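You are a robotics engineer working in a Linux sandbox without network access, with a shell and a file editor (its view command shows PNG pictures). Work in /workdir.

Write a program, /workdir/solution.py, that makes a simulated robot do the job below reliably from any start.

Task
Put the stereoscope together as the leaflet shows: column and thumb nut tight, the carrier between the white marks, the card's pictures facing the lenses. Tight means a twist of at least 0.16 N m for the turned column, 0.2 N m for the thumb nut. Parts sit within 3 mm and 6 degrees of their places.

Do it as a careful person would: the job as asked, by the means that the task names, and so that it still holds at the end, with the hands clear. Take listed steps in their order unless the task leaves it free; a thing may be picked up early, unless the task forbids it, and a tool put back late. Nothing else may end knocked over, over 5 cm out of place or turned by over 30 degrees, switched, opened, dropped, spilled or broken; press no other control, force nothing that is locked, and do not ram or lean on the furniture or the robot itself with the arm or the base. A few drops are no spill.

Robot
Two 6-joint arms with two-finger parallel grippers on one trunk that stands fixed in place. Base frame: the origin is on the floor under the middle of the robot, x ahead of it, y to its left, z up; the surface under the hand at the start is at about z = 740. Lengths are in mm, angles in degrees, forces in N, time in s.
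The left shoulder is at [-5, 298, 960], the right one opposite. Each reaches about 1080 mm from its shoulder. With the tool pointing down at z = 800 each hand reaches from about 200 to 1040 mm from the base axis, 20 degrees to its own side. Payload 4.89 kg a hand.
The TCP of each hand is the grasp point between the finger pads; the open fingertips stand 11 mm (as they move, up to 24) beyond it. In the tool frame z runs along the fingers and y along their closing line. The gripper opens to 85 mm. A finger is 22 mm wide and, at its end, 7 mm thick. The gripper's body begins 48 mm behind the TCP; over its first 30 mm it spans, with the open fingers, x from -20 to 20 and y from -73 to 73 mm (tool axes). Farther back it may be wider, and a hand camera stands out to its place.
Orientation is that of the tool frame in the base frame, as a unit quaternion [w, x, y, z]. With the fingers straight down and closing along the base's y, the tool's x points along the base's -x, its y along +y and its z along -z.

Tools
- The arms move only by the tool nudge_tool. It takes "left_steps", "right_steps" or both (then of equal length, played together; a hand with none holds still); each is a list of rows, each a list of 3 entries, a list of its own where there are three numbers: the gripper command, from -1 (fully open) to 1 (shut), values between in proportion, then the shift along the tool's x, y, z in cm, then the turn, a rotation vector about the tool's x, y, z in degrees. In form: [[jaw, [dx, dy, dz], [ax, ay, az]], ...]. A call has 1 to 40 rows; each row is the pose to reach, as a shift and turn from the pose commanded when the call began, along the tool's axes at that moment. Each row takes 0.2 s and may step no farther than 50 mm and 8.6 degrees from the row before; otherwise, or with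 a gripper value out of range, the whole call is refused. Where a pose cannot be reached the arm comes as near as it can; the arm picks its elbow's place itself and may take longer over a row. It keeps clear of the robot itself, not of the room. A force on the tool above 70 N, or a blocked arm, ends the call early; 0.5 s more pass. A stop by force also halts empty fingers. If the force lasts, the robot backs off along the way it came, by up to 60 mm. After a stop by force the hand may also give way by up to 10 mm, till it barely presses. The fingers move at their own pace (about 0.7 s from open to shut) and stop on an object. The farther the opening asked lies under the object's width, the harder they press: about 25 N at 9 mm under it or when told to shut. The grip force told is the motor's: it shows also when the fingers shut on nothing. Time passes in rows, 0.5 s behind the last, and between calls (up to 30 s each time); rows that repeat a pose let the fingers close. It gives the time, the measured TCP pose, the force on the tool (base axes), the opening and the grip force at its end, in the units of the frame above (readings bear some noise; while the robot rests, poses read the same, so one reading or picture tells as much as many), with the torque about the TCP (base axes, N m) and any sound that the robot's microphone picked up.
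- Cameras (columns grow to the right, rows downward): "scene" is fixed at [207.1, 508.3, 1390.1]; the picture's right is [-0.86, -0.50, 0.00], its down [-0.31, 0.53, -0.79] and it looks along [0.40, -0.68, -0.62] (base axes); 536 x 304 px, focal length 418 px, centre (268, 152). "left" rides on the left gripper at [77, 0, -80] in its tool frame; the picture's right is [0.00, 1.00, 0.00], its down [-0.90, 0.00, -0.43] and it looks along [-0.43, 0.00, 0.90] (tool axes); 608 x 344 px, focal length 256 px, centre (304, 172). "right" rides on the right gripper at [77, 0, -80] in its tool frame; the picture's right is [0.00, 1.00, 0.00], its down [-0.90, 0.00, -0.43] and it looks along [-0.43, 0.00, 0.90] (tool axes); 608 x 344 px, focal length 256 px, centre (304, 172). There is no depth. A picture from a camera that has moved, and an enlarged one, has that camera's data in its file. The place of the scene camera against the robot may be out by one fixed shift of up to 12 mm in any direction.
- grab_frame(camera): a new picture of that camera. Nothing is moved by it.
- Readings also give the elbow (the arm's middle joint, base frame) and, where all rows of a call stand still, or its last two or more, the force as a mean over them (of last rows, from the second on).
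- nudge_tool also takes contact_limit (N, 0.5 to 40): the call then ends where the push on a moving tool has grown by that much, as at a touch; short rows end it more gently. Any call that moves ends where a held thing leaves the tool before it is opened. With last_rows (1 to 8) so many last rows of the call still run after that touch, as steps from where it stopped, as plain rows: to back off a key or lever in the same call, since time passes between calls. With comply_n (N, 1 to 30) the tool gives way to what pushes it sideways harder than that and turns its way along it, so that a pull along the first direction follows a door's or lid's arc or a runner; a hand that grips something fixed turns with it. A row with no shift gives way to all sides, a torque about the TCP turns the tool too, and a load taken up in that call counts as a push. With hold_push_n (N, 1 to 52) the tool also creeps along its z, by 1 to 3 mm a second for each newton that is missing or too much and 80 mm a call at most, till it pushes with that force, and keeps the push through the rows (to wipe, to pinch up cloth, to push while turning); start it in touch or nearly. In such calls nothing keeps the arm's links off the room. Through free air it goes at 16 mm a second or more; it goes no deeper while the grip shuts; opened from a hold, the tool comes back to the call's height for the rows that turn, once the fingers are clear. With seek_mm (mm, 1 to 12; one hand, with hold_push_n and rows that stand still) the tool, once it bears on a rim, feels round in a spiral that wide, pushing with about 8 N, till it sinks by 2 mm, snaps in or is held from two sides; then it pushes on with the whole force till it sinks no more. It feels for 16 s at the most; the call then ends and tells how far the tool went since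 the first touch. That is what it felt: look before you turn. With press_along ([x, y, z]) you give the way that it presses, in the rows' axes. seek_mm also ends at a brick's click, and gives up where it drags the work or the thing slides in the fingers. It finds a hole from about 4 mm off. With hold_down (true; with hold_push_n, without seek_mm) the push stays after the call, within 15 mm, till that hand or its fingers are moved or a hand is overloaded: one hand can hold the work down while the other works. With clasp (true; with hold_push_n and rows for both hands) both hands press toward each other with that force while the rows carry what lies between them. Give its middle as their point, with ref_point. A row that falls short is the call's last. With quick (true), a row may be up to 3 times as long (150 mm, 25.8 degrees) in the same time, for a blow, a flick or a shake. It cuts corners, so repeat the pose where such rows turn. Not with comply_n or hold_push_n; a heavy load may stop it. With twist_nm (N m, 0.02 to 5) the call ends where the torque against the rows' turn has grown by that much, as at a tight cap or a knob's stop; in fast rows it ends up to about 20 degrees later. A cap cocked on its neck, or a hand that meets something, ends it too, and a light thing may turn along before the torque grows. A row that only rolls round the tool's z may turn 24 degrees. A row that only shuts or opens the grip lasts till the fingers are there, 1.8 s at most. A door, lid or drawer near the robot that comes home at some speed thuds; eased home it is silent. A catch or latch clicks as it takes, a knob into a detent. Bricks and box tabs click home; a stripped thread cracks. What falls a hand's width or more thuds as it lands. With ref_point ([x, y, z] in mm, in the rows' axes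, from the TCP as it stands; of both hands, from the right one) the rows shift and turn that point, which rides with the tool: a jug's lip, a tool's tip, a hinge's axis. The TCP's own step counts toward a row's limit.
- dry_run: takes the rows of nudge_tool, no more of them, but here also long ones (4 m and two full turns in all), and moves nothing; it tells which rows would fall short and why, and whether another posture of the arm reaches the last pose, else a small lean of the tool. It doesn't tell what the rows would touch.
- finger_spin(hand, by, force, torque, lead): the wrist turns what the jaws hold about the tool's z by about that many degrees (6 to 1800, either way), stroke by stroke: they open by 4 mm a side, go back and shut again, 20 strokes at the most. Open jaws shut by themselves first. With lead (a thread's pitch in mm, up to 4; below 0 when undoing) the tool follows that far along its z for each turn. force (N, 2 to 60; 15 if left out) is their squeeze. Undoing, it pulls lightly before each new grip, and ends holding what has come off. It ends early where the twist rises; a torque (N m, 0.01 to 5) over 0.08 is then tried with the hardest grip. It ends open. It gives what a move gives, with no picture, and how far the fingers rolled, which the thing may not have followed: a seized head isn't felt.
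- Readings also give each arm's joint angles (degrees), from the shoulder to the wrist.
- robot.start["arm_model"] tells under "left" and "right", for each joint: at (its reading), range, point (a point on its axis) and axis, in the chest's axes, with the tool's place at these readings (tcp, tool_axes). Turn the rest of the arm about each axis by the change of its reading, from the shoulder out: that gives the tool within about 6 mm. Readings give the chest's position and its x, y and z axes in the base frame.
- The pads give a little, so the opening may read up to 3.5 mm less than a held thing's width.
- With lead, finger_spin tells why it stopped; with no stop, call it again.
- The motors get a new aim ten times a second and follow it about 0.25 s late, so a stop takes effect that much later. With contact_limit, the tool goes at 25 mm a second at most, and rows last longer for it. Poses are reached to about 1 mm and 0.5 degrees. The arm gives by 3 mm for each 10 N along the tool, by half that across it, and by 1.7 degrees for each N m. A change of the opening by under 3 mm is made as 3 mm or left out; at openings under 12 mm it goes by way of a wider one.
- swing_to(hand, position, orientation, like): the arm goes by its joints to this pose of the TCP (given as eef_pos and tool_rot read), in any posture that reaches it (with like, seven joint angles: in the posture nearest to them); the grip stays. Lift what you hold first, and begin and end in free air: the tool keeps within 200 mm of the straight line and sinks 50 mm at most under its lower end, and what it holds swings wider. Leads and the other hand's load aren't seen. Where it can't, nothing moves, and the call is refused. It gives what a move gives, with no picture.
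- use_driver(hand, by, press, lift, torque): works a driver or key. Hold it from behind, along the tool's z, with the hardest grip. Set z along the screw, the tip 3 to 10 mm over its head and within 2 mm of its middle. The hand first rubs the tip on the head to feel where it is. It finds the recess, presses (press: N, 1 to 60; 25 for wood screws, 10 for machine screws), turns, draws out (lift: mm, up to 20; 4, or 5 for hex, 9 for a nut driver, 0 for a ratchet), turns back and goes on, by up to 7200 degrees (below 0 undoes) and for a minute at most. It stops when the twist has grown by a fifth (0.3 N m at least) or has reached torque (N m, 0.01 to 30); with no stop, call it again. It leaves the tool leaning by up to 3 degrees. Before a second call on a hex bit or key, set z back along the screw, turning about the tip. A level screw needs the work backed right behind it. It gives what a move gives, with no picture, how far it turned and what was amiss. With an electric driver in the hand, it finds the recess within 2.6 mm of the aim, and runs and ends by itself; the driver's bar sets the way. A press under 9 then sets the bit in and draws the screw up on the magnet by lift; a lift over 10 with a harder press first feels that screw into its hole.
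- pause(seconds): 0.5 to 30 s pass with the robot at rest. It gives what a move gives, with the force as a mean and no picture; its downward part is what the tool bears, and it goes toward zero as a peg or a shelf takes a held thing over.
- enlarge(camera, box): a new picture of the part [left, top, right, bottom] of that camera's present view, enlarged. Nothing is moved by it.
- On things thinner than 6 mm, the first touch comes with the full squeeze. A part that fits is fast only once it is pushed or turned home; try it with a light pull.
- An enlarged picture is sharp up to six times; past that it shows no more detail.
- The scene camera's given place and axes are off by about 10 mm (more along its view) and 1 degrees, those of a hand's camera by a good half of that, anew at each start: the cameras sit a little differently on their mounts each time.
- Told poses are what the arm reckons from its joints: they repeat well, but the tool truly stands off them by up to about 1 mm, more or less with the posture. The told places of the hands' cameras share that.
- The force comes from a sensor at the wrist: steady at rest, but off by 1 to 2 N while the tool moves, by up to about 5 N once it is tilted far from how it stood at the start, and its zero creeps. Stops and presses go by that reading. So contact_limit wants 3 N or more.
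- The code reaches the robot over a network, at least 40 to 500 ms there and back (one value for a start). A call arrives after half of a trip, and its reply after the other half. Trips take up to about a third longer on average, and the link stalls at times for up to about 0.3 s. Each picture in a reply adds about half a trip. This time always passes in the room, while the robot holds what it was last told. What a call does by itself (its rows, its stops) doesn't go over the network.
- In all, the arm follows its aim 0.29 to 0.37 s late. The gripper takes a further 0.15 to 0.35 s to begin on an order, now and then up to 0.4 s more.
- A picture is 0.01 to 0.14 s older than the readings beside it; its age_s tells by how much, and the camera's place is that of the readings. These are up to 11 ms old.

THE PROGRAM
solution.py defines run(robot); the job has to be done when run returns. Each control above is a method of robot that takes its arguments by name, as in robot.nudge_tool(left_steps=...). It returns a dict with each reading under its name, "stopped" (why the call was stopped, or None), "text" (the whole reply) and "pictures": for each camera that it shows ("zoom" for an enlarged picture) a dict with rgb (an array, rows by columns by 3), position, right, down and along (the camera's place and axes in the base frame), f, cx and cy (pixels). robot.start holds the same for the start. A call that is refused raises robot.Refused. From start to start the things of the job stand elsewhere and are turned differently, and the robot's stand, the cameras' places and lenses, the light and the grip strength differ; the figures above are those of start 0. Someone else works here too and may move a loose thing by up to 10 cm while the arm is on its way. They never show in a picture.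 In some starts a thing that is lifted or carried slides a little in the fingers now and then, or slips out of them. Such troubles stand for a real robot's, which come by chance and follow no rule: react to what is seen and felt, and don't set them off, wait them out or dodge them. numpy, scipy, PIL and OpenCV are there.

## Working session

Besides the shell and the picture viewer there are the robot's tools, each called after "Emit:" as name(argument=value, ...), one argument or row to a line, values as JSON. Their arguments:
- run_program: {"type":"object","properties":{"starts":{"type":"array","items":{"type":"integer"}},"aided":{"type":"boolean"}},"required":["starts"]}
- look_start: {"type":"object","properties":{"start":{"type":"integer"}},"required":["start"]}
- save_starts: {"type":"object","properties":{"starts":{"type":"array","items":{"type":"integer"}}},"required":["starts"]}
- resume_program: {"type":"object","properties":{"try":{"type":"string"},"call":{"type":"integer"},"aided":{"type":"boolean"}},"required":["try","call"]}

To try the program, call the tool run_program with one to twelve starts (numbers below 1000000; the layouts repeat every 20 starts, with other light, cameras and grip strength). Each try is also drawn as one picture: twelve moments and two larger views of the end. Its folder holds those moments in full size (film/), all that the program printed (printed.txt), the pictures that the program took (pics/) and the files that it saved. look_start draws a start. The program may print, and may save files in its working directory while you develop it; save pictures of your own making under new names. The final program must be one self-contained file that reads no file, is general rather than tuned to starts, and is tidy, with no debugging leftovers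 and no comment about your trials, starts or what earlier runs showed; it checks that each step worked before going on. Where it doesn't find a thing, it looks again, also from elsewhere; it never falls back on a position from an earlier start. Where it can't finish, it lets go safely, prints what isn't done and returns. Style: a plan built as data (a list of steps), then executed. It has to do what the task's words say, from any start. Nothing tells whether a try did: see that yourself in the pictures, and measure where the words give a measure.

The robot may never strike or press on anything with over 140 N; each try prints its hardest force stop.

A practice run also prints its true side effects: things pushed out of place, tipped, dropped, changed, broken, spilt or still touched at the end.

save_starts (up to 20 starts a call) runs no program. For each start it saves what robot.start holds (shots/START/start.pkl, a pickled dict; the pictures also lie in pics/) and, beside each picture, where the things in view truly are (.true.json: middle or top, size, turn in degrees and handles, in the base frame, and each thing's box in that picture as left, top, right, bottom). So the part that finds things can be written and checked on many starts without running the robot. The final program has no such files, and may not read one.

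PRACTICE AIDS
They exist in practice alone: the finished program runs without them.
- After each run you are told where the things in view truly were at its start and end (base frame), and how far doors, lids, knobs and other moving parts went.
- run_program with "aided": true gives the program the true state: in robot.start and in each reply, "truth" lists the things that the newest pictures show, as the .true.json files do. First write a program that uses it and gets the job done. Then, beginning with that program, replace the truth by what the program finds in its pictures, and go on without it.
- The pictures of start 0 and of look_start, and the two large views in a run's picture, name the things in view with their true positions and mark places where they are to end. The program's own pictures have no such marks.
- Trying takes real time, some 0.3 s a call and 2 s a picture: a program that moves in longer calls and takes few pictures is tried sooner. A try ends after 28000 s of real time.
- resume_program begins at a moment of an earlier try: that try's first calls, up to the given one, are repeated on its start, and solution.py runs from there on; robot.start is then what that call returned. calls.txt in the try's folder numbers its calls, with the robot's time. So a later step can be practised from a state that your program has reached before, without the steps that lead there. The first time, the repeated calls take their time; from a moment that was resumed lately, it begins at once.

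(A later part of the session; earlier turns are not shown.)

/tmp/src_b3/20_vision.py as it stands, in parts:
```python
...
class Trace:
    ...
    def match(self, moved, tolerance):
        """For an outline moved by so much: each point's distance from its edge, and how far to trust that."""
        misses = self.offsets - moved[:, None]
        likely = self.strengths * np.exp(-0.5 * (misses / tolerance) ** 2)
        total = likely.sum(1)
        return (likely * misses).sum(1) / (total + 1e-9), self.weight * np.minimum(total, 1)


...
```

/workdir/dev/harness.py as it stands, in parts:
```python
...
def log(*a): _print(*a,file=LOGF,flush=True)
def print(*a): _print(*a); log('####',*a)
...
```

```bash
cd /workdir; python3 - <<'EOF'
import re
L=open('/workdir/runs/035_start60/log.txt').read().split('=====')
for sec in L[1:6]:
    lines=sec.split('\n'); print('=====',lines[0]); kind=lines[0].split()[1]
    for l in lines[1:]:
        if re.match(rf'\s+(examine {kind}|find_fallen|survey)',l): print(re.sub(' +',' ',l)[:170])
        if 'survey:' in l: break
EOF
```

```text
=====  dropped lens 1 over [ 623.67 -354.46  831.01] call 254
 examine lens n=8 e=0.61 c=0.73 d=[ 1.1 -0. 0.1 -0.2 -0.2 0.3] at=[ 631.3 -441.4 745.1] yaw=-2.0 tilt=1.7 ERR=[ 1.8 0.4 -0.9] T-4/0
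 examine lens n=8 e=0.52 c=0.65 d=[ 2.2 -0.6 0.5 -1.2 -1. 3.5] at=[ 626.1 -353.7 740.5] yaw=30.1 tilt=1.6 ERR=[ 2.3 0.7 -15.5] T27/0
 examine lens n=8 e=0.38 c=0.55 d=[-4. -1.2 -0. -0.1 0.8 0.1] at=[ 631.7 -351.2 746. ] yaw=-3.4 tilt=0.8 ERR=[ 9.2 2.9 -10. ] T27/0
 examine lens n=8 e=0.12 c=0.03 d=[-8.1 -2.8 -0.1 -0.5 0.4 -2.8] at=[715.6 194. 891.9] yaw=-16.8 tilt=0.6 ERR=[ 92.8 548.3 135.9] T27/0
 examine lens n=8 e=0.32 c=0.07 d=[ 1.7 -3.2 0.2 -1.3 -2.6 -2.2] at=[ 874.7 -380.2 740.2] yaw=-2.1 tilt=2.9 ERR=[244.3 61.6 -5.8] T-4/0
 examine lens n=8 e=0.27 c=0.15 d=[-0.8 1.7 -0.3 0.1 -1.8 0.5] at=[705.9 -81.3 739.7] yaw=-52.0 tilt=1.8 ERR=[ 82.2 273.5 -16.4] T27/0
 examine lens n=8 e=0.33 c=0.17 d=[ 0.3 3.8 -1. 1.3 -2.4 -5.1] at=[785.9 -14.5 739. ] yaw=-50.1 tilt=2.7 ERR=[161.5 340. -17. ] T27/0
 examine lens n=8 e=0.03 c=0.05 d=[ 0.1 -2.5 -1.6 -0.4 -0.2 0.1] at=[ 661.3 -284.2 742.9] yaw=21.9 tilt=89.8 ERR=[ 71.2 67.8 -46. ] T27/0
 examine lens n=8 e=0.32 c=0.04 d=[ 0.4 5. 9.9 11.3 0.1 0.4] at=[ 659.2 -100.4 742.6] yaw=154.7 tilt=90.2 ERR=[ 62.1 274.1 -46.5] T27/0
 examine lens n=8 e=0.20 c=0.02 d=[ 0.2 0.7 -3.3 -1.7 -0.1 0.2] at=[853.1 -98.2 742.8] yaw=143.0 tilt=89.9 ERR=[230.2 288.8 -46.1] T27/0
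 survey: wall -578.0 mount [-4.94 -6.14 -1.6 -0.13 -0.58 -0.37] cpu=16.2
=====  dropped lens 2 over [ 597.38 -150.88  870.  ] call 287
 examine lens n=8 e=0.53 c=0.65 d=[-0.2 -0. 0.5 -1.4 -1.1 0.3] at=[ 625.9 -353.8 740.5] yaw=30.4 tilt=1.8 ERR=[ 2. 0.6 -15.5] T27/0
 examine lens n=8 e=0.36 c=0.56 d=[-0.4 -1.5 0. -0.4 -2.3 -2.2] at=[ 635.2 -351.8 746. ] yaw=-5.9 tilt=2.3 ERR=[ 10.9 2.5 -10. ] T27/0
 examine lens n=8 e=0.23 c=0.22 d=[-0.8 0.3 0.2 0. -2.1 0.8] at=[ 629.2 -439.8 746.2] yaw=-2.8 tilt=2.1 ERR=[ 5. -85.8 -9.8] T27/0
 examine lens n=8 e=0.38 c=0.41 d=[ 2.2 -3.4 0.3 1.4 -3.8 -1.5] at=[ 626.2 -128.4 740.3] yaw=-1.5 tilt=4.0 ERR=[-17. -16.2 30.3] T-113/90
 examine lens n=8 e=0.32 c=0.07 d=[ 1.6 -2.8 -0. -1. -2.6 -2.5] at=[ 874.6 -379.8 740. ] yaw=-2.4 tilt=2.8 ERR=[250.1 -25.2 -16.1] T27/0
 examine lens n=8 e=0.35 c=0.13 d=[-0.9 2.2 -0.8 0.8 -1. -2.3] at=[793. -11.8 739.2] yaw=-47.3 tilt=1.3 ERR=[151.2 101.3 29.2] T-113/90
 examine lens n=8 e=0.76 c=0.36 d=[-1.6 2.6 -0.5 3.9 0.1 1. ] at=[ 638.3 -146.4 744.6] yaw=-176.6 tilt=90.2 ERR=[ 0.6 -0.5 1.5] T-113/90
 examine lens n=8 e=0.23 c=0.22 d=[-0.8 0.3 0.2 0. -2.1 0.8] at=[ 629.2 -439.8 746.2] yaw=-2.8 tilt=2.1 ERR=[ 5. -85.8 -9.8] T27/0
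 examine lens n=8 e=0.15 c=0.03 d=[ 6.6 1.7 -0.4 -0.9 -0.7 9.8] at=[715.5 134.7 891.6] yaw=-4.3 tilt=1.1 ERR=[ 74.2 248.3 181.6] T-113/90
 examine lens n=8 e=0.38 c=0.41 d=[ 2.2 -3.4 0.3 1.4 -3.8 -1.5] at=[ 626.2 -128.4 740.3] yaw=-1.5 tilt=4.0 ERR=[-17. -16.2 30.3] T-113/90
 examine lens n=8 e=0.32 c=0.07 d=[ 1.6 -2.8 -0. -1. -2.6 -2.5] at=[ 874.6 -379.8 740. ] yaw=-2.4 tilt=2.8 ERR=[250.1 -25.2 -16.1] T27/0
 examine lens n=8 e=0.35 c=0.13 d=[-0.9 2.2 -0.8 0.8 -1. -2.3] at=[793. -11.8 739.2] yaw=-47.3 tilt=1.3 ERR=[151.2 101.3 29.2] T-113/90
 examine lens n=8 e=0.76 c=0.36 d=[-1.6 2.6 -0.5 3.9 0.1 1. ] at=[ 638.3 -146.4 744.6] yaw=-176.6 tilt=90.2 ERR=[ 0.6 -0.5 1.5] T-113/90
 examine lens n=8 e=0.75 c=0.51 d=[ 0.7 1. 0.4 0.2 -0.9 -0.5] at=[ 637.3 -145.9 743.9] yaw=119.9 tilt=89.3 ERR=[-0.3 -0.1 1.3] T-113/90
 examine lens n=8 e=0.75 c=0.51 d=[-2.7 1.4 -1.6 4. 1.8 0.4] at=[ 637.4 -145.3 745.7] yaw=-105.2 tilt=91.8 ERR=[-0.2 0.5 1.7] T-113/90
 examine lens n=8 e=0.73 c=0.50 d=[ 1.4 1.2 1.3 3.6 2.5 13.1] at=[ 637.3 -145.4 746.1] yaw=-30.5 tilt=91.8 ERR=[-0.3 0.4 2.1] T-113/90
 examine lens n=8 e=0.75 c=0.51 d=[-0.6 0.4 -0. -3.4 15.7 0.6] at=[ 637.2 -145.9 743.4] yaw=83.9 tilt=88.7 ERR=[-0.3 -0.1 1.2] T-113/90
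 examine lens n=8 e=0.75 c=0.51 d=[ 0.4 0.2 62.8 -178. -0.2 -24.6] at=[ 637.2 -145.9 743.5] yaw=80.8 tilt=88.7 ERR=[-0.3 -0.1 1.2] T-113/90
 examine lens n=8 e=0.28 c=0.38 d=[-0.1 -0. -0.1 3.7 0.9 0.9] at=[ 638.9 -152.8 759.1] yaw=-140.5 tilt=90.9 ERR=[ 1.2 -7. 15.6] T-113/90
 examine lens n=8 e=0.47 c=0.25 d=[ -0.3 3.5 66.7 176.5 2.5 3.6] at=[573. -57.8 875.3] yaw=101.6 tilt=92.4 ERR=[-80.1 24.5 131. ] T-113/90
 examine lens n=8 e=0.43 c=0.23 d=[ 3.1 -1.8 0.4 -3.5 -2. 2.9] at=[ 492.9 -258.1 871.9] yaw=122.4 tilt=87.9 ERR=[-118. 126.6 84.1] T27/0
 find_fallen: lens e=0.75 c=0.51 at=[ 637.3 -145.9 743.9] yaw=119.9 tilt=89.3 ERR=[-0.3 -0.1 1.3] T-113/90 cpu=12.0
 survey: wall -578.0 mount [-4.94 -6.14 -1.6 -0.13 -0.58 -0.37] cpu=31.0
=====  dropped fin over [559.61 -76.3  920.  ] call 331
 examine fin n=8 e=0.24 c=0.42 d=[-0.1 9.5 0.3 -0. 0. 3. ] at=[741.1 -51.5 740.3] yaw=40.5 tilt=0.0 ERR=[ 181.1 24.5 -131.7] T108/0
 examine fin n=8 e=0.21 c=0.29 d=[-0.1 -2.8 -0.1 0. -0. -9.3] at=[701.6 186.2 739.9] yaw=65.7 tilt=0.0 ERR=[ 141.7 262.1 -132.1] T108/0
 examine fin n=8 e=0.55 c=0.51 d=[ 3.6 9.6 -0. -0. 0. 0.1] at=[717.6 163. 740. ] yaw=75.1 tilt=0.0 ERR=[ 157.6 239. -132. ] T108/0
 examine fin n=8 e=0.44 c=0.49 d=[ 2.5 1.9 0. 0. -0. 0.3] at=[716.4 165.9 740. ] yaw=75.3 tilt=0.0 ERR=[ 156.4 241.9 -132. ] T108/0
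 examine fin n=8 e=0.26 c=0.62 d=[ 6. -5.6 2.6 2.7 0.1 -3.9] at=[762.4 -17.6 756.7] yaw=-48.5 tilt=89.2 ERR=[ 225.6 77.5 -144.9] T108/0
 examine fin n=8 e=0.29 c=0.55 d=[-0.7 4.2 -0. -7.5 0.6 0.4] at=[724.7 206.3 775.7] yaw=31.9 tilt=90.6 ERR=[ 153.9 254.3 -126.6] T108/0
 examine fin n=8 e=0.21 c=0.56 d=[ 2.2 15.2 -0.9 11.3 -2.5 -4.3] at=[802. 7.2 748.7] yaw=-147.0 tilt=32.8 ERR=[ 226.5 78.3 -128.1] T108/0
 examine fin n=8 e=0.26 c=0.54 d=[-2.4 2.6 6.1 0.3 4.1 5.2] at=[768.8 11.8 791.7] yaw=-140.5 tilt=130.8 ERR=[ 223.6 70.5 -129.9] T108/0
 examine fin n=8 e=0.27 c=0.57 d=[ 3.6 5.1 -7.5 2.6 0.7 2. ] at=[806.9 7.7 768.5] yaw=-157.5 tilt=73.8 ERR=[ 218.8 77.4 -125.1] T108/0
 examine fin n=8 e=0.24 c=0.61 d=[ 2. 4.3 -1.9 -0.8 0.4 -1.3] at=[722.7 202.2 784. ] yaw=71.3 tilt=124.4 ERR=[ 154.2 255. -134.9] T108/0
 examine fin n=8 e=0.29 c=0.47 d=[ 1.7 9.1 2.9 2.8 -0.9 2.3] at=[725.6 201.1 786.2] yaw=60.8 tilt=106.2 ERR=[ 153.9 250.8 -124.1] T108/0
 examine fin n=8 e=0.26 c=0.59 d=[ 3.8 4.1 -0.8 -5.9 -1.5 -2.1] at=[794.5 18.3 797.9] yaw=42.1 tilt=122.4 ERR=[ 216.7 76.3 -120.2] T108/0
 examine fin n=8 e=0.16 c=0.45 d=[-1.4 -1.9 -0.3 -3. -0.2 -0.2] at=[791.2 17.9 749.6] yaw=41.9 tilt=34.3 ERR=[ 217.6 83.7 -127.6] T108/0
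 examine fin n=8 e=0.28 c=0.56 d=[ 1.3 3.5 0.8 -6.8 -0. 0.9] at=[722.6 200.3 773.2] yaw=-115.8 tilt=73.0 ERR=[ 152. 249.6 -120. ] T108/0
 find_fallen: fin e=0.44 c=0.49 at=[716.4 165.9 740. ] yaw=75.3 tilt=0.0 ERR=[ 156.4 241.9 -132. ] T108/0 cpu=10.8
 survey: wall -578.0 mount [-4.94 -6.14 -1.6 -0.13 -0.58 -0.37] cpu=30.5
=====  dropped board over [722.17 -70.31 830.  ] call 373
 find_fallen: fin e=0.29 c=0.58 at=[802.6 19.2 785.4] yaw=23.2 tilt=105.1 ERR=[ 219.2 78.1 -124.4] T108/0 cpu=10.8
 examine board n=8 e=0.21 c=0.44 d=[ 3.7 -6.5 0.3 -0. -0. -1.1] at=[726.9 -76.3 740.3] yaw=7.3 tilt=0.0 ERR=[-15.1 9.7 -16.7] T179/21
 examine board n=8 e=0.49 c=0.45 d=[-2.6 -1.4 -0.1 0. 0.1 -1. ] at=[ 711.4 -384.3 739.9] yaw=-3.0 tilt=0.1 ERR=[ -30.6 -298.3 -17.1] T179/21
 examine board n=8 e=0.48 c=0.44 d=[-4.2 1.6 -0. -0. 0.1 -1.5] at=[ 709.8 -405.2 740. ] yaw=-3.5 tilt=0.1 ERR=[ -32.1 -319.2 -17. ] T179/21
 examine board n=8 e=0.45 c=0.42 d=[-4.8 -5.8 -0.1 -0. 0.1 -1.4] at=[ 712. -370.6 739.9] yaw=-3.4 tilt=0.1 ERR=[ -30. -284.6 -17.1] T179/21
 examine board n=8 e=0.19 c=0.34 d=[-2.1 -2.4 5.8 0.3 2.5 -2.4] at=[ 705.8 -118. 753. ] yaw=-104.9 tilt=95.7 ERR=[-13.3 -3.1 -44.7] T179/21
 examine board n=8 e=0.18 c=0.20 d=[-0.1 0.9 1.7 1.1 0.5 -4.2] at=[ 680.3 -159.9 751.2] yaw=-31.5 tilt=93.6 ERR=[-67.4 -37.4 -45.2] T179/21
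 examine board n=8 e=0.14 c=0.07 d=[-3.4 6.5 4.1 3.6 4.7 1.8] at=[ 678.7 -574.9 754.3] yaw=-102.3 tilt=97.9 ERR=[ -62.3 -452.3 -44.8] T179/21
 examine board n=8 e=0.80 c=0.27 d=[ 0.2 -0.4 0. 0. -0. -0.3] at=[ 711.5 -384.8 739.9] yaw=-3.3 tilt=0.1 ERR=[ -30.4 -298.8 -17.1] T179/21
 examine board n=8 e=0.35 c=0.49 d=[ -0.4 -11.5 -1.7 -7.8 1.8 -0.4] at=[732.2 -81.9 757.3] yaw=179.4 tilt=17.0 ERR=[-0.3 -0.9 -1.3] T179/21
 examine board n=8 e=0.27 c=0.45 d=[-0.2 7.2 1.5 1.5 -0.6 0.8] at=[733.5 -86.3 744.5] yaw=-7.1 tilt=16.5 ERR=[ 1.7 -2.8 -14. ] T179/21
 examine board n=8 e=0.35 c=0.47 d=[ 0.3 14.5 -2.4 7.7 -1.7 -0.4] at=[731.8 -81.9 756.6] yaw=-0.5 tilt=17.1 ERR=[-0.5 -0.9 -2. ] T179/21
 examine board n=8 e=0.19 c=0.44 d=[ 0.5 5.8 0.8 1.1 -0.2 -0.6] at=[730.1 -51.2 766.7] yaw=123.4 tilt=9.4 ERR=[-16.8 31.3 9.2] T179/21
 examine board n=8 e=0.26 c=0.47 d=[ 1. -0.2 -1.6 0.4 -0.6 0.5] at=[751.3 -78.4 749.3] yaw=-3.6 tilt=10.9 ERR=[ 8.4 0.7 -8.3] T179/21
 examine board n=8 e=0.28 c=0.45 d=[ 0. -2.3 0.3 4.7 0. -1.6] at=[735. -80.7 743.3] yaw=-9.7 tilt=17.6 ERR=[ 3.3 0.8 -15.4] T179/21
 examine board n=8 e=0.18 c=0.47 d=[ 0.9 -3. -0.6 -1.6 -0.5 -0.1] at=[730.4 -50.7 765.8] yaw=-56.2 tilt=9.0 ERR=[-16.6 32.3 8.3] T179/21
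 examine board n=8 e=0.28 c=0.47 d=[-1.2 -0.3 -1.7 0.1 1.6 0.9] at=[751.5 -80.9 749.3] yaw=176.5 tilt=10.5 ERR=[ 8. -1.4 -8.3] T179/21
 examine board n=8 e=0.34 c=0.44 d=[ 0.4 -1. -2.5 6.2 -1. 3.8] at=[731.8 -79.4 756.6] yaw=-0.1 tilt=17.4 ERR=[-0.2 1.9 -2.1] T179/21
 examine board n=8 e=0.28 c=0.46 d=[-1.7 -4.7 0.9 0.9 0.8 -0.9] at=[737.3 -74.1 752.7] yaw=175.0 tilt=9.6 ERR=[-5.7 5.8 -4.8] T179/21
 find_fallen: board e=0.80 c=0.27 at=[ 711.5 -384.8 739.9] yaw=-3.3 tilt=0.1 ERR=[ -30.4 -298.8 -17.1] T179/21 cpu=32.3
 find_fallen: fin e=0.44 c=0.65 at=[584. -32.3 876.3] yaw=-22.6 tilt=90.8 ERR=[ 35.4 71.4 -26.1] T108/0 cpu=12.6
 survey: wall -578.0 mount [-4.94 -6.14 -1.6 -0.13 -0.58 -0.37] cpu=117.8
=====  dropped hood over [ 603.53 -433.33  850.  ] call 449
 find_fallen: board e=0.28 c=0.38 at=[ 712.2 -369.2 738.2] yaw=-3.5 tilt=0.2 ERR=[ -29.7 -283.2 -18.8] T179/21 cpu=27.9
 find_fallen: fin e=0.33 c=0.65 at=[ 535.7 -162.4 879.8] yaw=-113.2 tilt=36.1 ERR=[-117.7 -77.8 155. ] T125/90 cpu=16.2
 examine hood n=8 e=0.07 c=0.27 d=[-0.6 1.7 0.3 0. 0. 0.9] at=[ 603.5 -431.7 740.3] yaw=7.4 tilt=0.0 ERR=[81.5 3.3 8. ] T-11/90
 examine hood n=8 e=0.33 c=0.39 d=[ -2.7 4.1 -1.1 0.1 -0. -179.1] at=[ 516.1 -433. 738.9] yaw=-177.1 tilt=0.1 ERR=[-5.9 2. 6.7] T-11/90
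 examine hood n=8 e=0.28 c=0.41 d=[ 1.2 1.6 0.6 0. 0. -0.5] at=[ 637.4 -519.8 740.6] yaw=88.5 tilt=0.0 ERR=[115.4 -84.8 8.4] T-11/90
 examine hood n=8 e=0.31 c=0.42 d=[ 4.2 5.4 -0. -0. -0. -4.3] at=[ 559.4 -425.7 740. ] yaw=-6.3 tilt=0.0 ERR=[37.4 9.3 7.7] T-11/90
 examine hood n=8 e=0.61 c=0.59 d=[ -0.4 0.4 2.8 3.8 -10.5 176.4] at=[ 552.8 -433.5 763.9] yaw=-122.4 tilt=92.2 ERR=[ 0. 0.9 -0.3] T-11/90
 find_fallen: hood e=0.61 c=0.59 at=[ 552.8 -433.5 763.9] yaw=-122.4 tilt=92.2 ERR=[ 0. 0.9 -0.3] T-11/90 
 find_fallen: fin e=0.37 c=0.57 at=[581.6 -38.5 882.9] yaw=-22.8 tilt=99.7 ERR=[-43.9 66.7 128.9] T125/90 cpu=17.8
 survey: wall -578.0 mount [-4.94 -6.14 -1.6 -0.13 -0.58 -0.37] cpu=144.8
```

```bash
cd /workdir; ls; wc -l dev/src/*; ls runs | tail -5
```

```text
dev
pics
runs
shots
solution.py
start0
   265 dev/src/10_geom.py
   185 dev/src/15_parts.py
   269 dev/src/20_vision.py
   266 dev/src/25_hand.py
   218 dev/src/30_search.py
   258 dev/src/40_room.py
   292 dev/src/50_bench.py
   397 dev/src/60_job.py
  2150 total
033_start63
033_start64
033_start68
034_start60
035_start60
```

```bash
cd /workdir; cat dev/src/10_geom.py dev/src/15_parts.py
```

```text
"""Assembles the stereoscope as its leaflet shows. Lengths are in mm, angles in degrees, poses 4 x 4 matrices."""
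import collections
import contextlib
import copy
import functools
import heapq
import itertools
from dataclasses import dataclass, field, replace

import cv2
import numpy as np
from scipy import ndimage
from scipy.linalg import block_diag
from scipy.spatial import ConvexHull
from scipy.spatial.distance import cdist
from scipy.spatial.transform import Rotation

# ----------------------------------------------------------------------------------------------------------------
# Poses
# ----------------------------------------------------------------------------------------------------------------

TABLE = 740.0
UP = np.array([0.0, 0.0, 1.0])
inv = np.linalg.inv
norm = np.linalg.norm


def frame(position=(0, 0, 0), axes=np.eye(3)):
    pose = np.eye(4)
    pose[:3, :3], pose[:3, 3] = axes, position
    return pose


def shift(x=0.0, y=0.0, z=0.0):
    return frame((x, y, z))


def turn(x=0.0, y=0.0, z=0.0):
    return frame(axes=Rotation.from_rotvec([x, y, z], degrees=True).as_matrix())


def from_vector(v):
    """The pose of a shift and a rotation vector."""
    return shift(*v[:3]) @ turn(*v[3:])


def to_vector(pose):
    return np.r_[pose[:3, 3], Rotation.from_matrix(pose[:3, :3]).as_rotvec(degrees=True)]


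def apply(pose, points):
    return np.asarray(points, float) @ pose[:3, :3].T + pose[:3, 3]


def unit(v):
    return v / np.maximum(norm(v, axis=-1, keepdims=True), 1e-9)


def angle(a, b):
    return float(np.degrees(np.arccos(np.clip(unit(a) @ unit(b), -1, 1))))


def heading(v):
    return float(np.degrees(np.arctan2(v[1], v[0])))


def raised(pose, height):
    return shift(z=height) @ pose


def levelled(pose, z):
    return shift(*pose[:2, 3], z) @ turn(z=heading(pose[:3, 0]))


def apart(a, b):
    """The distance between two poses as seen from above."""
    return norm(a[:2, 3] - b[:2, 3])


def gap(a, b):
    """The distance and the angle between two poses."""
    v = to_vector(inv(a) @ b)
    return norm(v[:3]), norm(v[3:])


def between(a, b, step=45.0, swing=8.0):
    """Evenly spaced poses on the straight way from a (left out) to b."""
    v = to_vector(inv(a) @ b)
    count = int(max(1, np.ceil(norm(v[:3]) / step), np.ceil(norm(v[3:]) / swing)))
    return [a @ from_vector(v * i / count) for i in range(1, count + 1)]


# ----------------------------------------------------------------------------------------------------------------
# Shapes
# ----------------------------------------------------------------------------------------------------------------

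class Piece:
    """A convex solid of one material."""

    def __init__(self, points, material, bevel=0.0):
        points = np.array(points, float)
        hull = ConvexHull(points)
        self.material, self.bevel = material, bevel
        self.points = points[hull.vertices]
        self.planes = hull.equations[np.unique(np.round(hull.equations, 3) + 0.0, axis=0, return_index=True)[1]]
        self.triangles, self.normals = points[hull.simplices], hull.equations[:, :3]
        self.edges = [(*points[np.delete(hull.simplices[i], k)], self.normals[i], self.normals[j])
                      for i, neighbours in enumerate(hull.neighbors) for k, j in enumerate(neighbours)
                      if j > i and self.normals[i] @ self.normals[j] < 0.99999]
        self.low, self.high = self.points.min(0), self.points.max(0)
        self.middle = (self.low + self.high) / 2
        self.radius = norm(self.points - self.middle, axis=1).max()

    def distance(self, points):
        """A lower bound of the distance from the solid; below zero inside."""
        return (points @ self.planes[:, :3].T + self.planes[:, 3]).max(-1)

    def hides(self, points, eye):
        """Which of the points the solid hides from the eye."""
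        at_points = points @ self.planes[:, :3].T + self.planes[:, 3]
        at_eye = self.planes[:, :3] @ eye + self.planes[:, 3]
        with np.errstate(divide='ignore', invalid='ignore'):
            crossing = at_points / (at_points - at_eye)
        enter = np.where(at_points > 0, np.where(at_eye > 0, 2.0, crossing), 0.0).max(1)
        leave = np.where((at_points <= 0) & (at_eye > 0), crossing, 1.0).min(1)
        return enter < leave


def box(x, y, z, material, bevel=0.0):
    """A box from its three ranges; a single number stands for a range from minus that to plus that."""
    return Piece(list(itertools.product(*[(-r, r) if np.isscalar(r) else r for r in (x, y, z)])), material, bevel)


def circle(radius, z, x=0.0, y=0.0, sides=32):
    a = (np.arange(sides) + 0.5) * 2 * np.pi / sides
    return np.c_[x + radius * np.cos(a), y + radius * np.sin(a), np.full(sides, z)]


def lathe(profile, material, x=0.0, y=0.0, sides=32):
    """A turned solid from (radius, height) pairs."""
    return Piece(np.vstack([circle(r, z, x, y, sides) for r, z in profile]), material)


def painted(points, normal, closed=False):
    """The edges of a line that is drawn on a face."""
    points, normal = np.array(points, float), np.array(normal, float)
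    return [(a, b, normal, normal) for a, b in zip(points, np.roll(points, -1, 0))][:None if closed else -1]


class Shape:
    """Convex pieces, with points spread along their edges and over their skin."""

    def __init__(self, pieces, lines=(), spacing=1.5):
        self.pieces = pieces
        self.corners = np.vstack([p.points for p in pieces])
        self.low, self.high = self.corners.min(0), self.corners.max(0)
        self.middle, self.radius = (self.low + self.high) / 2, norm(self.high - self.low) / 2
        self._spread_edges(lines, spacing)
        self._spread_skin(2 * spacing)
        self.sparse = np.vstack([self.corners[::1 + len(self.corners) // 120], self.skin[::1 + len(self.skin) // 150]])

    def distance(self, points, without=None):
        return np.min([p.distance(points) for p in self.pieces if p is not without] + [np.full(len(points), 1e3)], 0)

    def _spread_edges(self, lines, spacing):
        rows = []
        for piece in [None] + self.pieces:
            found = []
            for a, b, left, right in (piece.edges if piece else lines):
                count = int(max(1, round(norm(b - a) / spacing)))
                sharp = not piece or left @ right < 0.85
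                found += [np.r_[a + (b - a) * (i + 0.5) / count, unit(b - a), left, right, sharp,
                                piece.bevel if piece and sharp else 0.0] for i in range(count)]
            found = np.array(found).reshape(-1, 14)
            if piece:
                at, left, right = found[:, :3], found[:, 6:9], found[:, 9:12]
                for probe in (2 * left - right, 2 * right - left, left + right):
                    found[self.distance(at + 0.2 * probe, piece) < 0, 12] = -1
            rows.append(found[found[:, 12] >= 0])
        rows = np.vstack(rows)
        self.at, self.along, self.left, self.right = np.split(rows[:, :12], 4, 1)
        self.sharp, self.bevel = rows[:, 12] > 0, rows[:, 13]

    def _spread_skin(self, spacing):
        chance = np.random.default_rng(0)
        skin, normals, materials = [], [], []
        for piece in self.pieces:
            t = piece.triangles
            area = norm(np.cross(t[:, 1] - t[:, 0], t[:, 2] - t[:, 0]), axis=1) / 2
            picks = chance.choice(len(t), int(area.sum() / spacing ** 2) + 4, p=area / area.sum())
            points = np.einsum('nk,nkd->nd', chance.dirichlet([1, 1, 1], len(picks)), t[picks])
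            bare = self.distance(points + 0.2 * piece.normals[picks], piece) > 0
            skin.append(points[bare])
            normals.append(piece.normals[picks][bare])
            materials += [piece.material] * int(bare.sum())
        self.skin, self.skin_normals, self.skin_materials = np.vstack(skin), np.vstack(normals), np.array(materials)

    def hides(self, points, eye):
        covered = np.zeros(len(points), bool)
        rays = eye - points
        lengths = np.maximum((rays ** 2).sum(1), 1e-9)

        def passing(thing):
            offsets = thing.middle - points
            nearest = np.clip((offsets * rays).sum(1) / lengths, 0, 1)
            return ((offsets - nearest[:, None] * rays) ** 2).sum(1) < thing.radius ** 2

        for piece in self.pieces if passing(self).any() else ():
            near = ~covered & passing(piece)
            if near.any():
                covered[near] = piece.hides(points[near], eye)
        return covered

    def outline(self, eye):
        """The edge points that show from the eye: their places, directions, numbers, and which lie on a contour."""
        sight = unit(eye - self.at)
        left, right = (self.left * sight).sum(1), (self.right * sight).sum(1)
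        contour = left * right < 0
        index = np.flatnonzero(contour | (self.sharp & (left > 0.08) & (right > 0.08)))
        outward = unit(self.left[index] + self.right[index])
        index, outward = (a[~self.hides(self.at[index] + 0.25 * outward, eye)] for a in (index, outward))
        across = unit(np.cross(self.along[index], sight[index]))
        across *= np.sign((across * outward).sum(1))[:, None]
        rounded = np.where(contour[index, None], across, outward) - self.left[index] - self.right[index]
        return self.at[index] + self.bevel[index, None] * rounded, self.along[index], index, contour[index]


@dataclass(eq=False)
class Body:
    """A shape at a pose."""
    shape: Shape
    pose: np.ndarray
    kind: str = ''

    @property
    def middle(self):
        return apply(self.pose, self.shape.middle)

    def balls(self, pose=None):
        """Points all over the body, at its own pose or another, as balls of no size."""
        points = apply(self.pose if pose is None else pose, self.shape.sparse)
        return np.c_[points, np.zeros(len(points))]

    def clearance(self, balls):
        """The least distance from balls (rows of x, y, z, radius), as far as it is under 40 mm."""
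        points, radii, least = apply(inv(self.pose), balls[:, :3]), balls[:, 3], 40.0
        near = norm(np.clip(points, self.shape.low, self.shape.high) - points, axis=1) - radii < least
        points, radii = points[near], radii[near]
        for piece in self.shape.pieces if len(points) else ():
            boxed = norm(np.clip(points, piece.low, piece.high) - points, axis=1) - radii
            near = boxed < least
            if near.any():
                least = min(least, np.maximum(piece.distance(points[near]) - radii[near], boxed[near]).min())
        return least


def hidden(points, eye, screens):
    """Which of the points the bodies hide from the eye."""
    covered = np.zeros(len(points), bool)
    for body in screens:
        back = inv(body.pose)
        covered |= body.shape.hides(apply(back, points), apply(back, eye))
    return covered


# ----------------------------------------------------------------------------------------------------------------
# The parts. Each has its origin in the middle of its underside, z up and x along the rail, from the hood to the card.
# ----------------------------------------------------------------------------------------------------------------

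SIDES = (-1, 1)
HOOD_X, BOARD_X, FIN_X, CARRIER_X = -118.0, -85.0, -53.0, 100.0
PINS = [(x, side * 9.0) for x in (HOOD_X, BOARD_X) for side in SIDES] + [(FIN_X + side * 10, 0) for side in SIDES]
LENS_Y = 31.0


def mirrored(low, high):
    return [(low, high), (-high, -low)]


def oval(x, half_width, half_height):
    a = np.arange(40) * 2 * np.pi / 40
    c, s = np.cos(a).round(9), np.sin(a).round(9)
    return np.c_[np.full(40, x), half_width * np.sign(c) * abs(c) ** 0.55, 37 + half_height * np.sign(s) * abs(s) ** 0.55]


def make_shapes():
    foot = Shape([lathe([(59.5, 0), (59.5, 11), (51, 16), (21, 24)], 'iron', sides=48),
                  lathe([(19, 24), (18, 26)], 'iron'),
                  lathe([(4, 26), (4, 37), (3.2, 38)], 'steel', sides=16)], spacing=2.0)
    column = Shape([lathe([(18.3, 0), (18.3, 7), (13, 13)], 'wood'),
                    lathe([(13, 13), (13, 16), (16, 29), (16, 51), (10.7, 78)], 'wood'),
                    lathe([(10.7, 78), (15, 86), (15, 94)], 'wood'),
                    lathe([(3.8, 94), (3.8, 117), (3, 118)], 'brass', sides=16)])
    marks = [line for x in (79, 81, 119, 121) for line in painted([(x, -15, 12), (x, 15, 12)], UP)]
    rail = Shape([box((-140, 160), 16, (0, 12), 'wood', 0.5)]
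                 + [lathe([(2.3, 12), (2.3, 19), (1.3, 22)], 'brass', x, y, 12) for x, y in PINS],
                 marks + painted(circle(4.5, 12, sides=16), UP, True), spacing=2.0)
    nut = Shape([lathe([(13.3, 3), (13.3, 13), (12.5, 14)], 'brass'), lathe([(9, 0), (9, 3)], 'brass')],
                painted(circle(4.2, 14, sides=16), UP, True))
    hood = Shape([Piece(np.vstack([oval(x, 61, 24.5) for x in (-17.5, 23.5)]), 'tin'),
                  Piece(np.vstack([oval(x, 61, 24.5) for x in (-23.5, -17.5)]), 'felt'),
                  box(20, 20, (0, 13), 'wood', 0.5)], spacing=2.0)
    board = Shape([box(10.5, 60, (0, 12), 'wood', 0.5), box(7, 60, (12, 20), 'wood', 0.5),
                   box(7, 13.5, (20, 74), 'wood', 0.5)]
                  + [box(7, y, (20, 74), 'wood', 0.5) for y in mirrored(48.5, 60)]
                  + [box(x, y, (20, 74), 'wood', 0.3) for x in mirrored(3.5, 7)
                     for y in mirrored(13.5, 17.5) + mirrored(44.5, 48.5)])
    window = [circle(12.8, 0, sides=24)[:, [2, 0, 1]] + (side * 3, 0, 19) for side in SIDES]
    lens = Shape([box(3, 17, (0, 66), 'brass', 0.5)],
                 [line for ring, side in zip(window, SIDES) for line in painted(ring, (side, 0, 0), True)])
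    lens.skin_materials[(abs(lens.skin[:, 0]) > 2.9) & (norm(lens.skin[:, 1:] - (0, 19), axis=1) < 12.8)] = 'glass'
    arch = [(side * (7 + 12 * np.cos(a)), y, 48 + 12 * np.sin(a))
            for side in SIDES for y in (-3, 3) for a in np.linspace(0, np.pi / 2, 7)]
    fin = Shape([box(19, 9, (0, 12), 'wood', 0.5),
                 Piece(arch + list(itertools.product((-19, 19), (-3, 3), [12])), 'wood', 0.5)])
    clip = [(1.5, 24), (4.4, 24), (4.4, 58), (4, 58), (1.5, 50)]
    carrier = Shape([box(11, 96, (12, 24), 'wood', 0.8)]
                    + [box(19, y, (0, 12), 'wood', 0.8) for y in mirrored(17, 24)]
                    + [Piece([(side * x, y, z) for x, z in clip for y in ys], 'brass')
                       for side in SIDES for ys in mirrored(79.5, 85.5)]
                    + [box(4, y, (24, 46), 'brass') for y in mirrored(91, 94)], spacing=2.0)
    card = Shape([box(0.8, 89, (0, 89), 'pasteboard')], spacing=2.5)
    holder = Shape([box(52, 98, (0, 16), 'beech')], spacing=3.0)
    leaflet = Shape([Piece([(x, side * 210, z) for side in SIDES for x, z in ((0, 0), (153, 265), (193, 0))], 'paper')],
                    spacing=8.0)
    return dict(leaflet=leaflet, foot=foot, column=column, rail=rail, nut=nut, hood=hood, board=board,
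                lens=lens, fin=fin, carrier=carrier, card=card, holder=holder)


SHAPES = make_shapes()

# The hues of each material against those of the table, and how much they vary.
COLOURS = dict(wood=((0.32, 0.21, -0.75), (0.12, 0.12, 0.5)), brass=((0.24, 0.70, -0.6), (0.12, 0.22, 0.5)),
               beech=((0.21, 0.31, -0.25), (0.07, 0.10, 0.4)), iron=((0.05, 0.06, -0.75), (0.08, 0.10, 0.35)),
               tin=((0.04, 0.04, 0.3), (0.07, 0.10, 0.6)), felt=((0.50, 0.03, -0.3), (0.18, 0.12, 0.6)),
               paper=((0.06, 0.06, 0.35), (0.08, 0.10, 0.4)), pasteboard=((0.14, 0.28, -0.2), (0.2, 0.25, 0.5)))


@dataclass(frozen=True)
class Hold:
    """A way to grip a part: a point of it, the closing line, the width there and how far the tips go past the point.

    A leaning hand is set back sideways by aside, so that the lower corners of its pads take a part that lies flat.
    """
    point: tuple
    closing: tuple
    width: float
    reach: float
    cost: float = 0.0
    leans: tuple = (0, 12, -12, 24, -24, 36, -36)
    fitting: bool = True
    aside: float = 0.0

    @property
    def approach(self):
        """The opening with which the fingers come and go."""
        return round(max(self.width + 14, 20))

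    def tool(self, lean, flip):
        """The tool's pose in the part's frame, leaning about the closing line."""
        y = np.array(self.closing, float) * flip
        z = Rotation.from_rotvec(np.array(self.closing, float) * lean, degrees=True).apply(-UP)
        offset = z * (self.reach - fingertip(self.width)) - np.cross(self.closing, z) * self.aside * np.sign(lean)
        return frame(self.point + offset, np.c_[np.cross(y, z), y, z])


def turning(point, closing, width, reach, aside=0.0, leans=(30, 38, 45, 52, 60, 75, 90)):
    """A hold with which a part that has fallen over can be moved, and turned by a quarter about the closing line."""
    return Hold(point, closing, width, reach, 1.0, tuple(side * lean for lean in leans for side in SIDES), False, aside)


X, Y = (1, 0, 0), (0, 1, 0)
HOLDS = dict(
    column=[Hold((0, 0, 75), Y, 30, 18, leans=(0,)), turning((0, 0, 42), Y, 32, 8, leans=(0, 15, 30, 45, 52, 60, 75, 90))],
    rail=[Hold((x, 0, 8), Y, 32, reach, abs(x - 12) / 60 + (5.5 - reach) / 10)
          for x in (12, 35, -15, 60) for reach in (5.5, 3, 0.5)],
    nut=[Hold((0, 0, 9), Y, 26.5, 5.5, leans=(0,)), turning((0, 0, 8), Y, 26.5, 3, -4, (0, 15, 30, 38, 45, 52, 90)),
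         turning((0, 0, 6), Y, 26.5, 3, 4, (128, 135, 142, 150, 180))],
    hood=[Hold((0, 0, 60), X, 47, reach, (26 - reach) / 60) for reach in (26, 14)],
    board=[Hold((0, 0, 69), X, 14, reach, (5 - reach) / 5) for reach in (5, 3, 1)]
    + [turning((0, 0, 44), Y, 35, 5.5, 5.5)],
    lens=[Hold((0, 0, 60), X, 6, reach, (11 - reach) / 30) for reach in (11, 4, 2, 0)]
    + [turning((0, 0, 33), Y, 34, 1.5, 9), turning((0, 0, 56), Y, 34, 8, leans=(0, 15, 30))],
    fin=[Hold((0, 0, 46), Y, 6, reach, (12 - reach) / 30) for reach in (12, 4)]
    + [turning((0, 0, 24), X, 38, 4.5, 6), turning((0, 0, 36), Y, 6, 6)],
    carrier=[Hold((0, y, 19), X, 22, reach, abs(y) / 60 + (4.5 - reach) / 5)
             for y, reach in ((0, 4.5), (0, 2), (42, 4.5), (-42, 4.5))]
    + [turning((0, side * 86.75, 44), Y, 14.5, 4, 5, (46, 50, 54, 58, 62, 90, 108)) for side in SIDES],
    card=[Hold((0, y, 78), X, 1.6, reach, abs(y) / 60 + (20 - reach) / 30) for y in (0, 30, -30) for reach in (20, 10)])
TURNS = dict(column=12, nut=12, foot=12, board=2, lens=2, fin=2, carrier=2, holder=2)
SLOTS = dict(lens=[(-35, 45, 6), (-35, -45, 6)], card=[(35, 0, 6)])
FALLS = dict(column=[X], nut=[X, UP], rail=[Y, (0, -1, 0), UP], hood=[X, (-1, 0, 0), UP], board=[X], lens=[X], fin=[Y, X],
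             carrier=[X], card=[X])


def likenesses(kind):
    """The turns about its upright axis that leave a part looking the same."""
    count = TURNS.get(kind, 1)
    return [turn(z=360 * i / count) for i in range(count)]


@dataclass(frozen=True)
class Step:
    """A step of the leaflet: a part goes down by depth onto its base, where it then sits at seat.

    Twist is the torque that it is to be tightened to; berth is how far along the rail it keeps off on its way there.
    """
    part: str
    base: str
    seat: tuple
    depth: float
    twist: float = 0.0
    berth: float = 0.0

    @property
    def rise(self):
        """How far above its seat or its resting place the part is clear of it."""
        return max(self.depth + 14, 30)

    @property
    def slack(self):
        """How far above its seat the part may seem to stop when it has gone in, on its thread or after a slide."""
        return self.depth - (2 if self.twist else 3 if self.depth < 30 else 13)


PLAN = [Step('column', 'foot', (0, 0, 26), 12, twist=0.16),
        Step('rail', 'column', (0, 0, 94), 24),
        Step('nut', 'column', (0, 0, 106), 12, twist=0.2),
        Step('hood', 'rail', (HOOD_X, 0, 12), 10),
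        Step('board', 'rail', (BOARD_X, 0, 12), 10, berth=6),
        Step('lens 1', 'board', (0, LENS_Y, 20), 54),
        Step('lens 2', 'board', (0, -LENS_Y, 20), 54),
        Step('fin', 'rail', (FIN_X, 0, 12), 10, berth=5),
        Step('carrier', 'rail', (CARRIER_X, 0, 0), 12),
        Step('card', 'carrier', (0, 0, 24), 34)]
STEPS = {step.part: step for step in PLAN}
PITCH = 1.25


def seat_height(name):
    return seat_height(STEPS[name].base) + STEPS[name].seat[2] if name in STEPS else TABLE


def seat_of(step, bodies, bearing):
    """The pose that a step's part is to have; what can turn about the column's axis gets the given bearing."""
    seat = levelled(bodies[step.base].pose @ shift(*step.seat), seat_height(step.part))
    return shift(*seat[:3, 3]) @ turn(z=bearing) if step.base in ('foot', 'column') else seat
```

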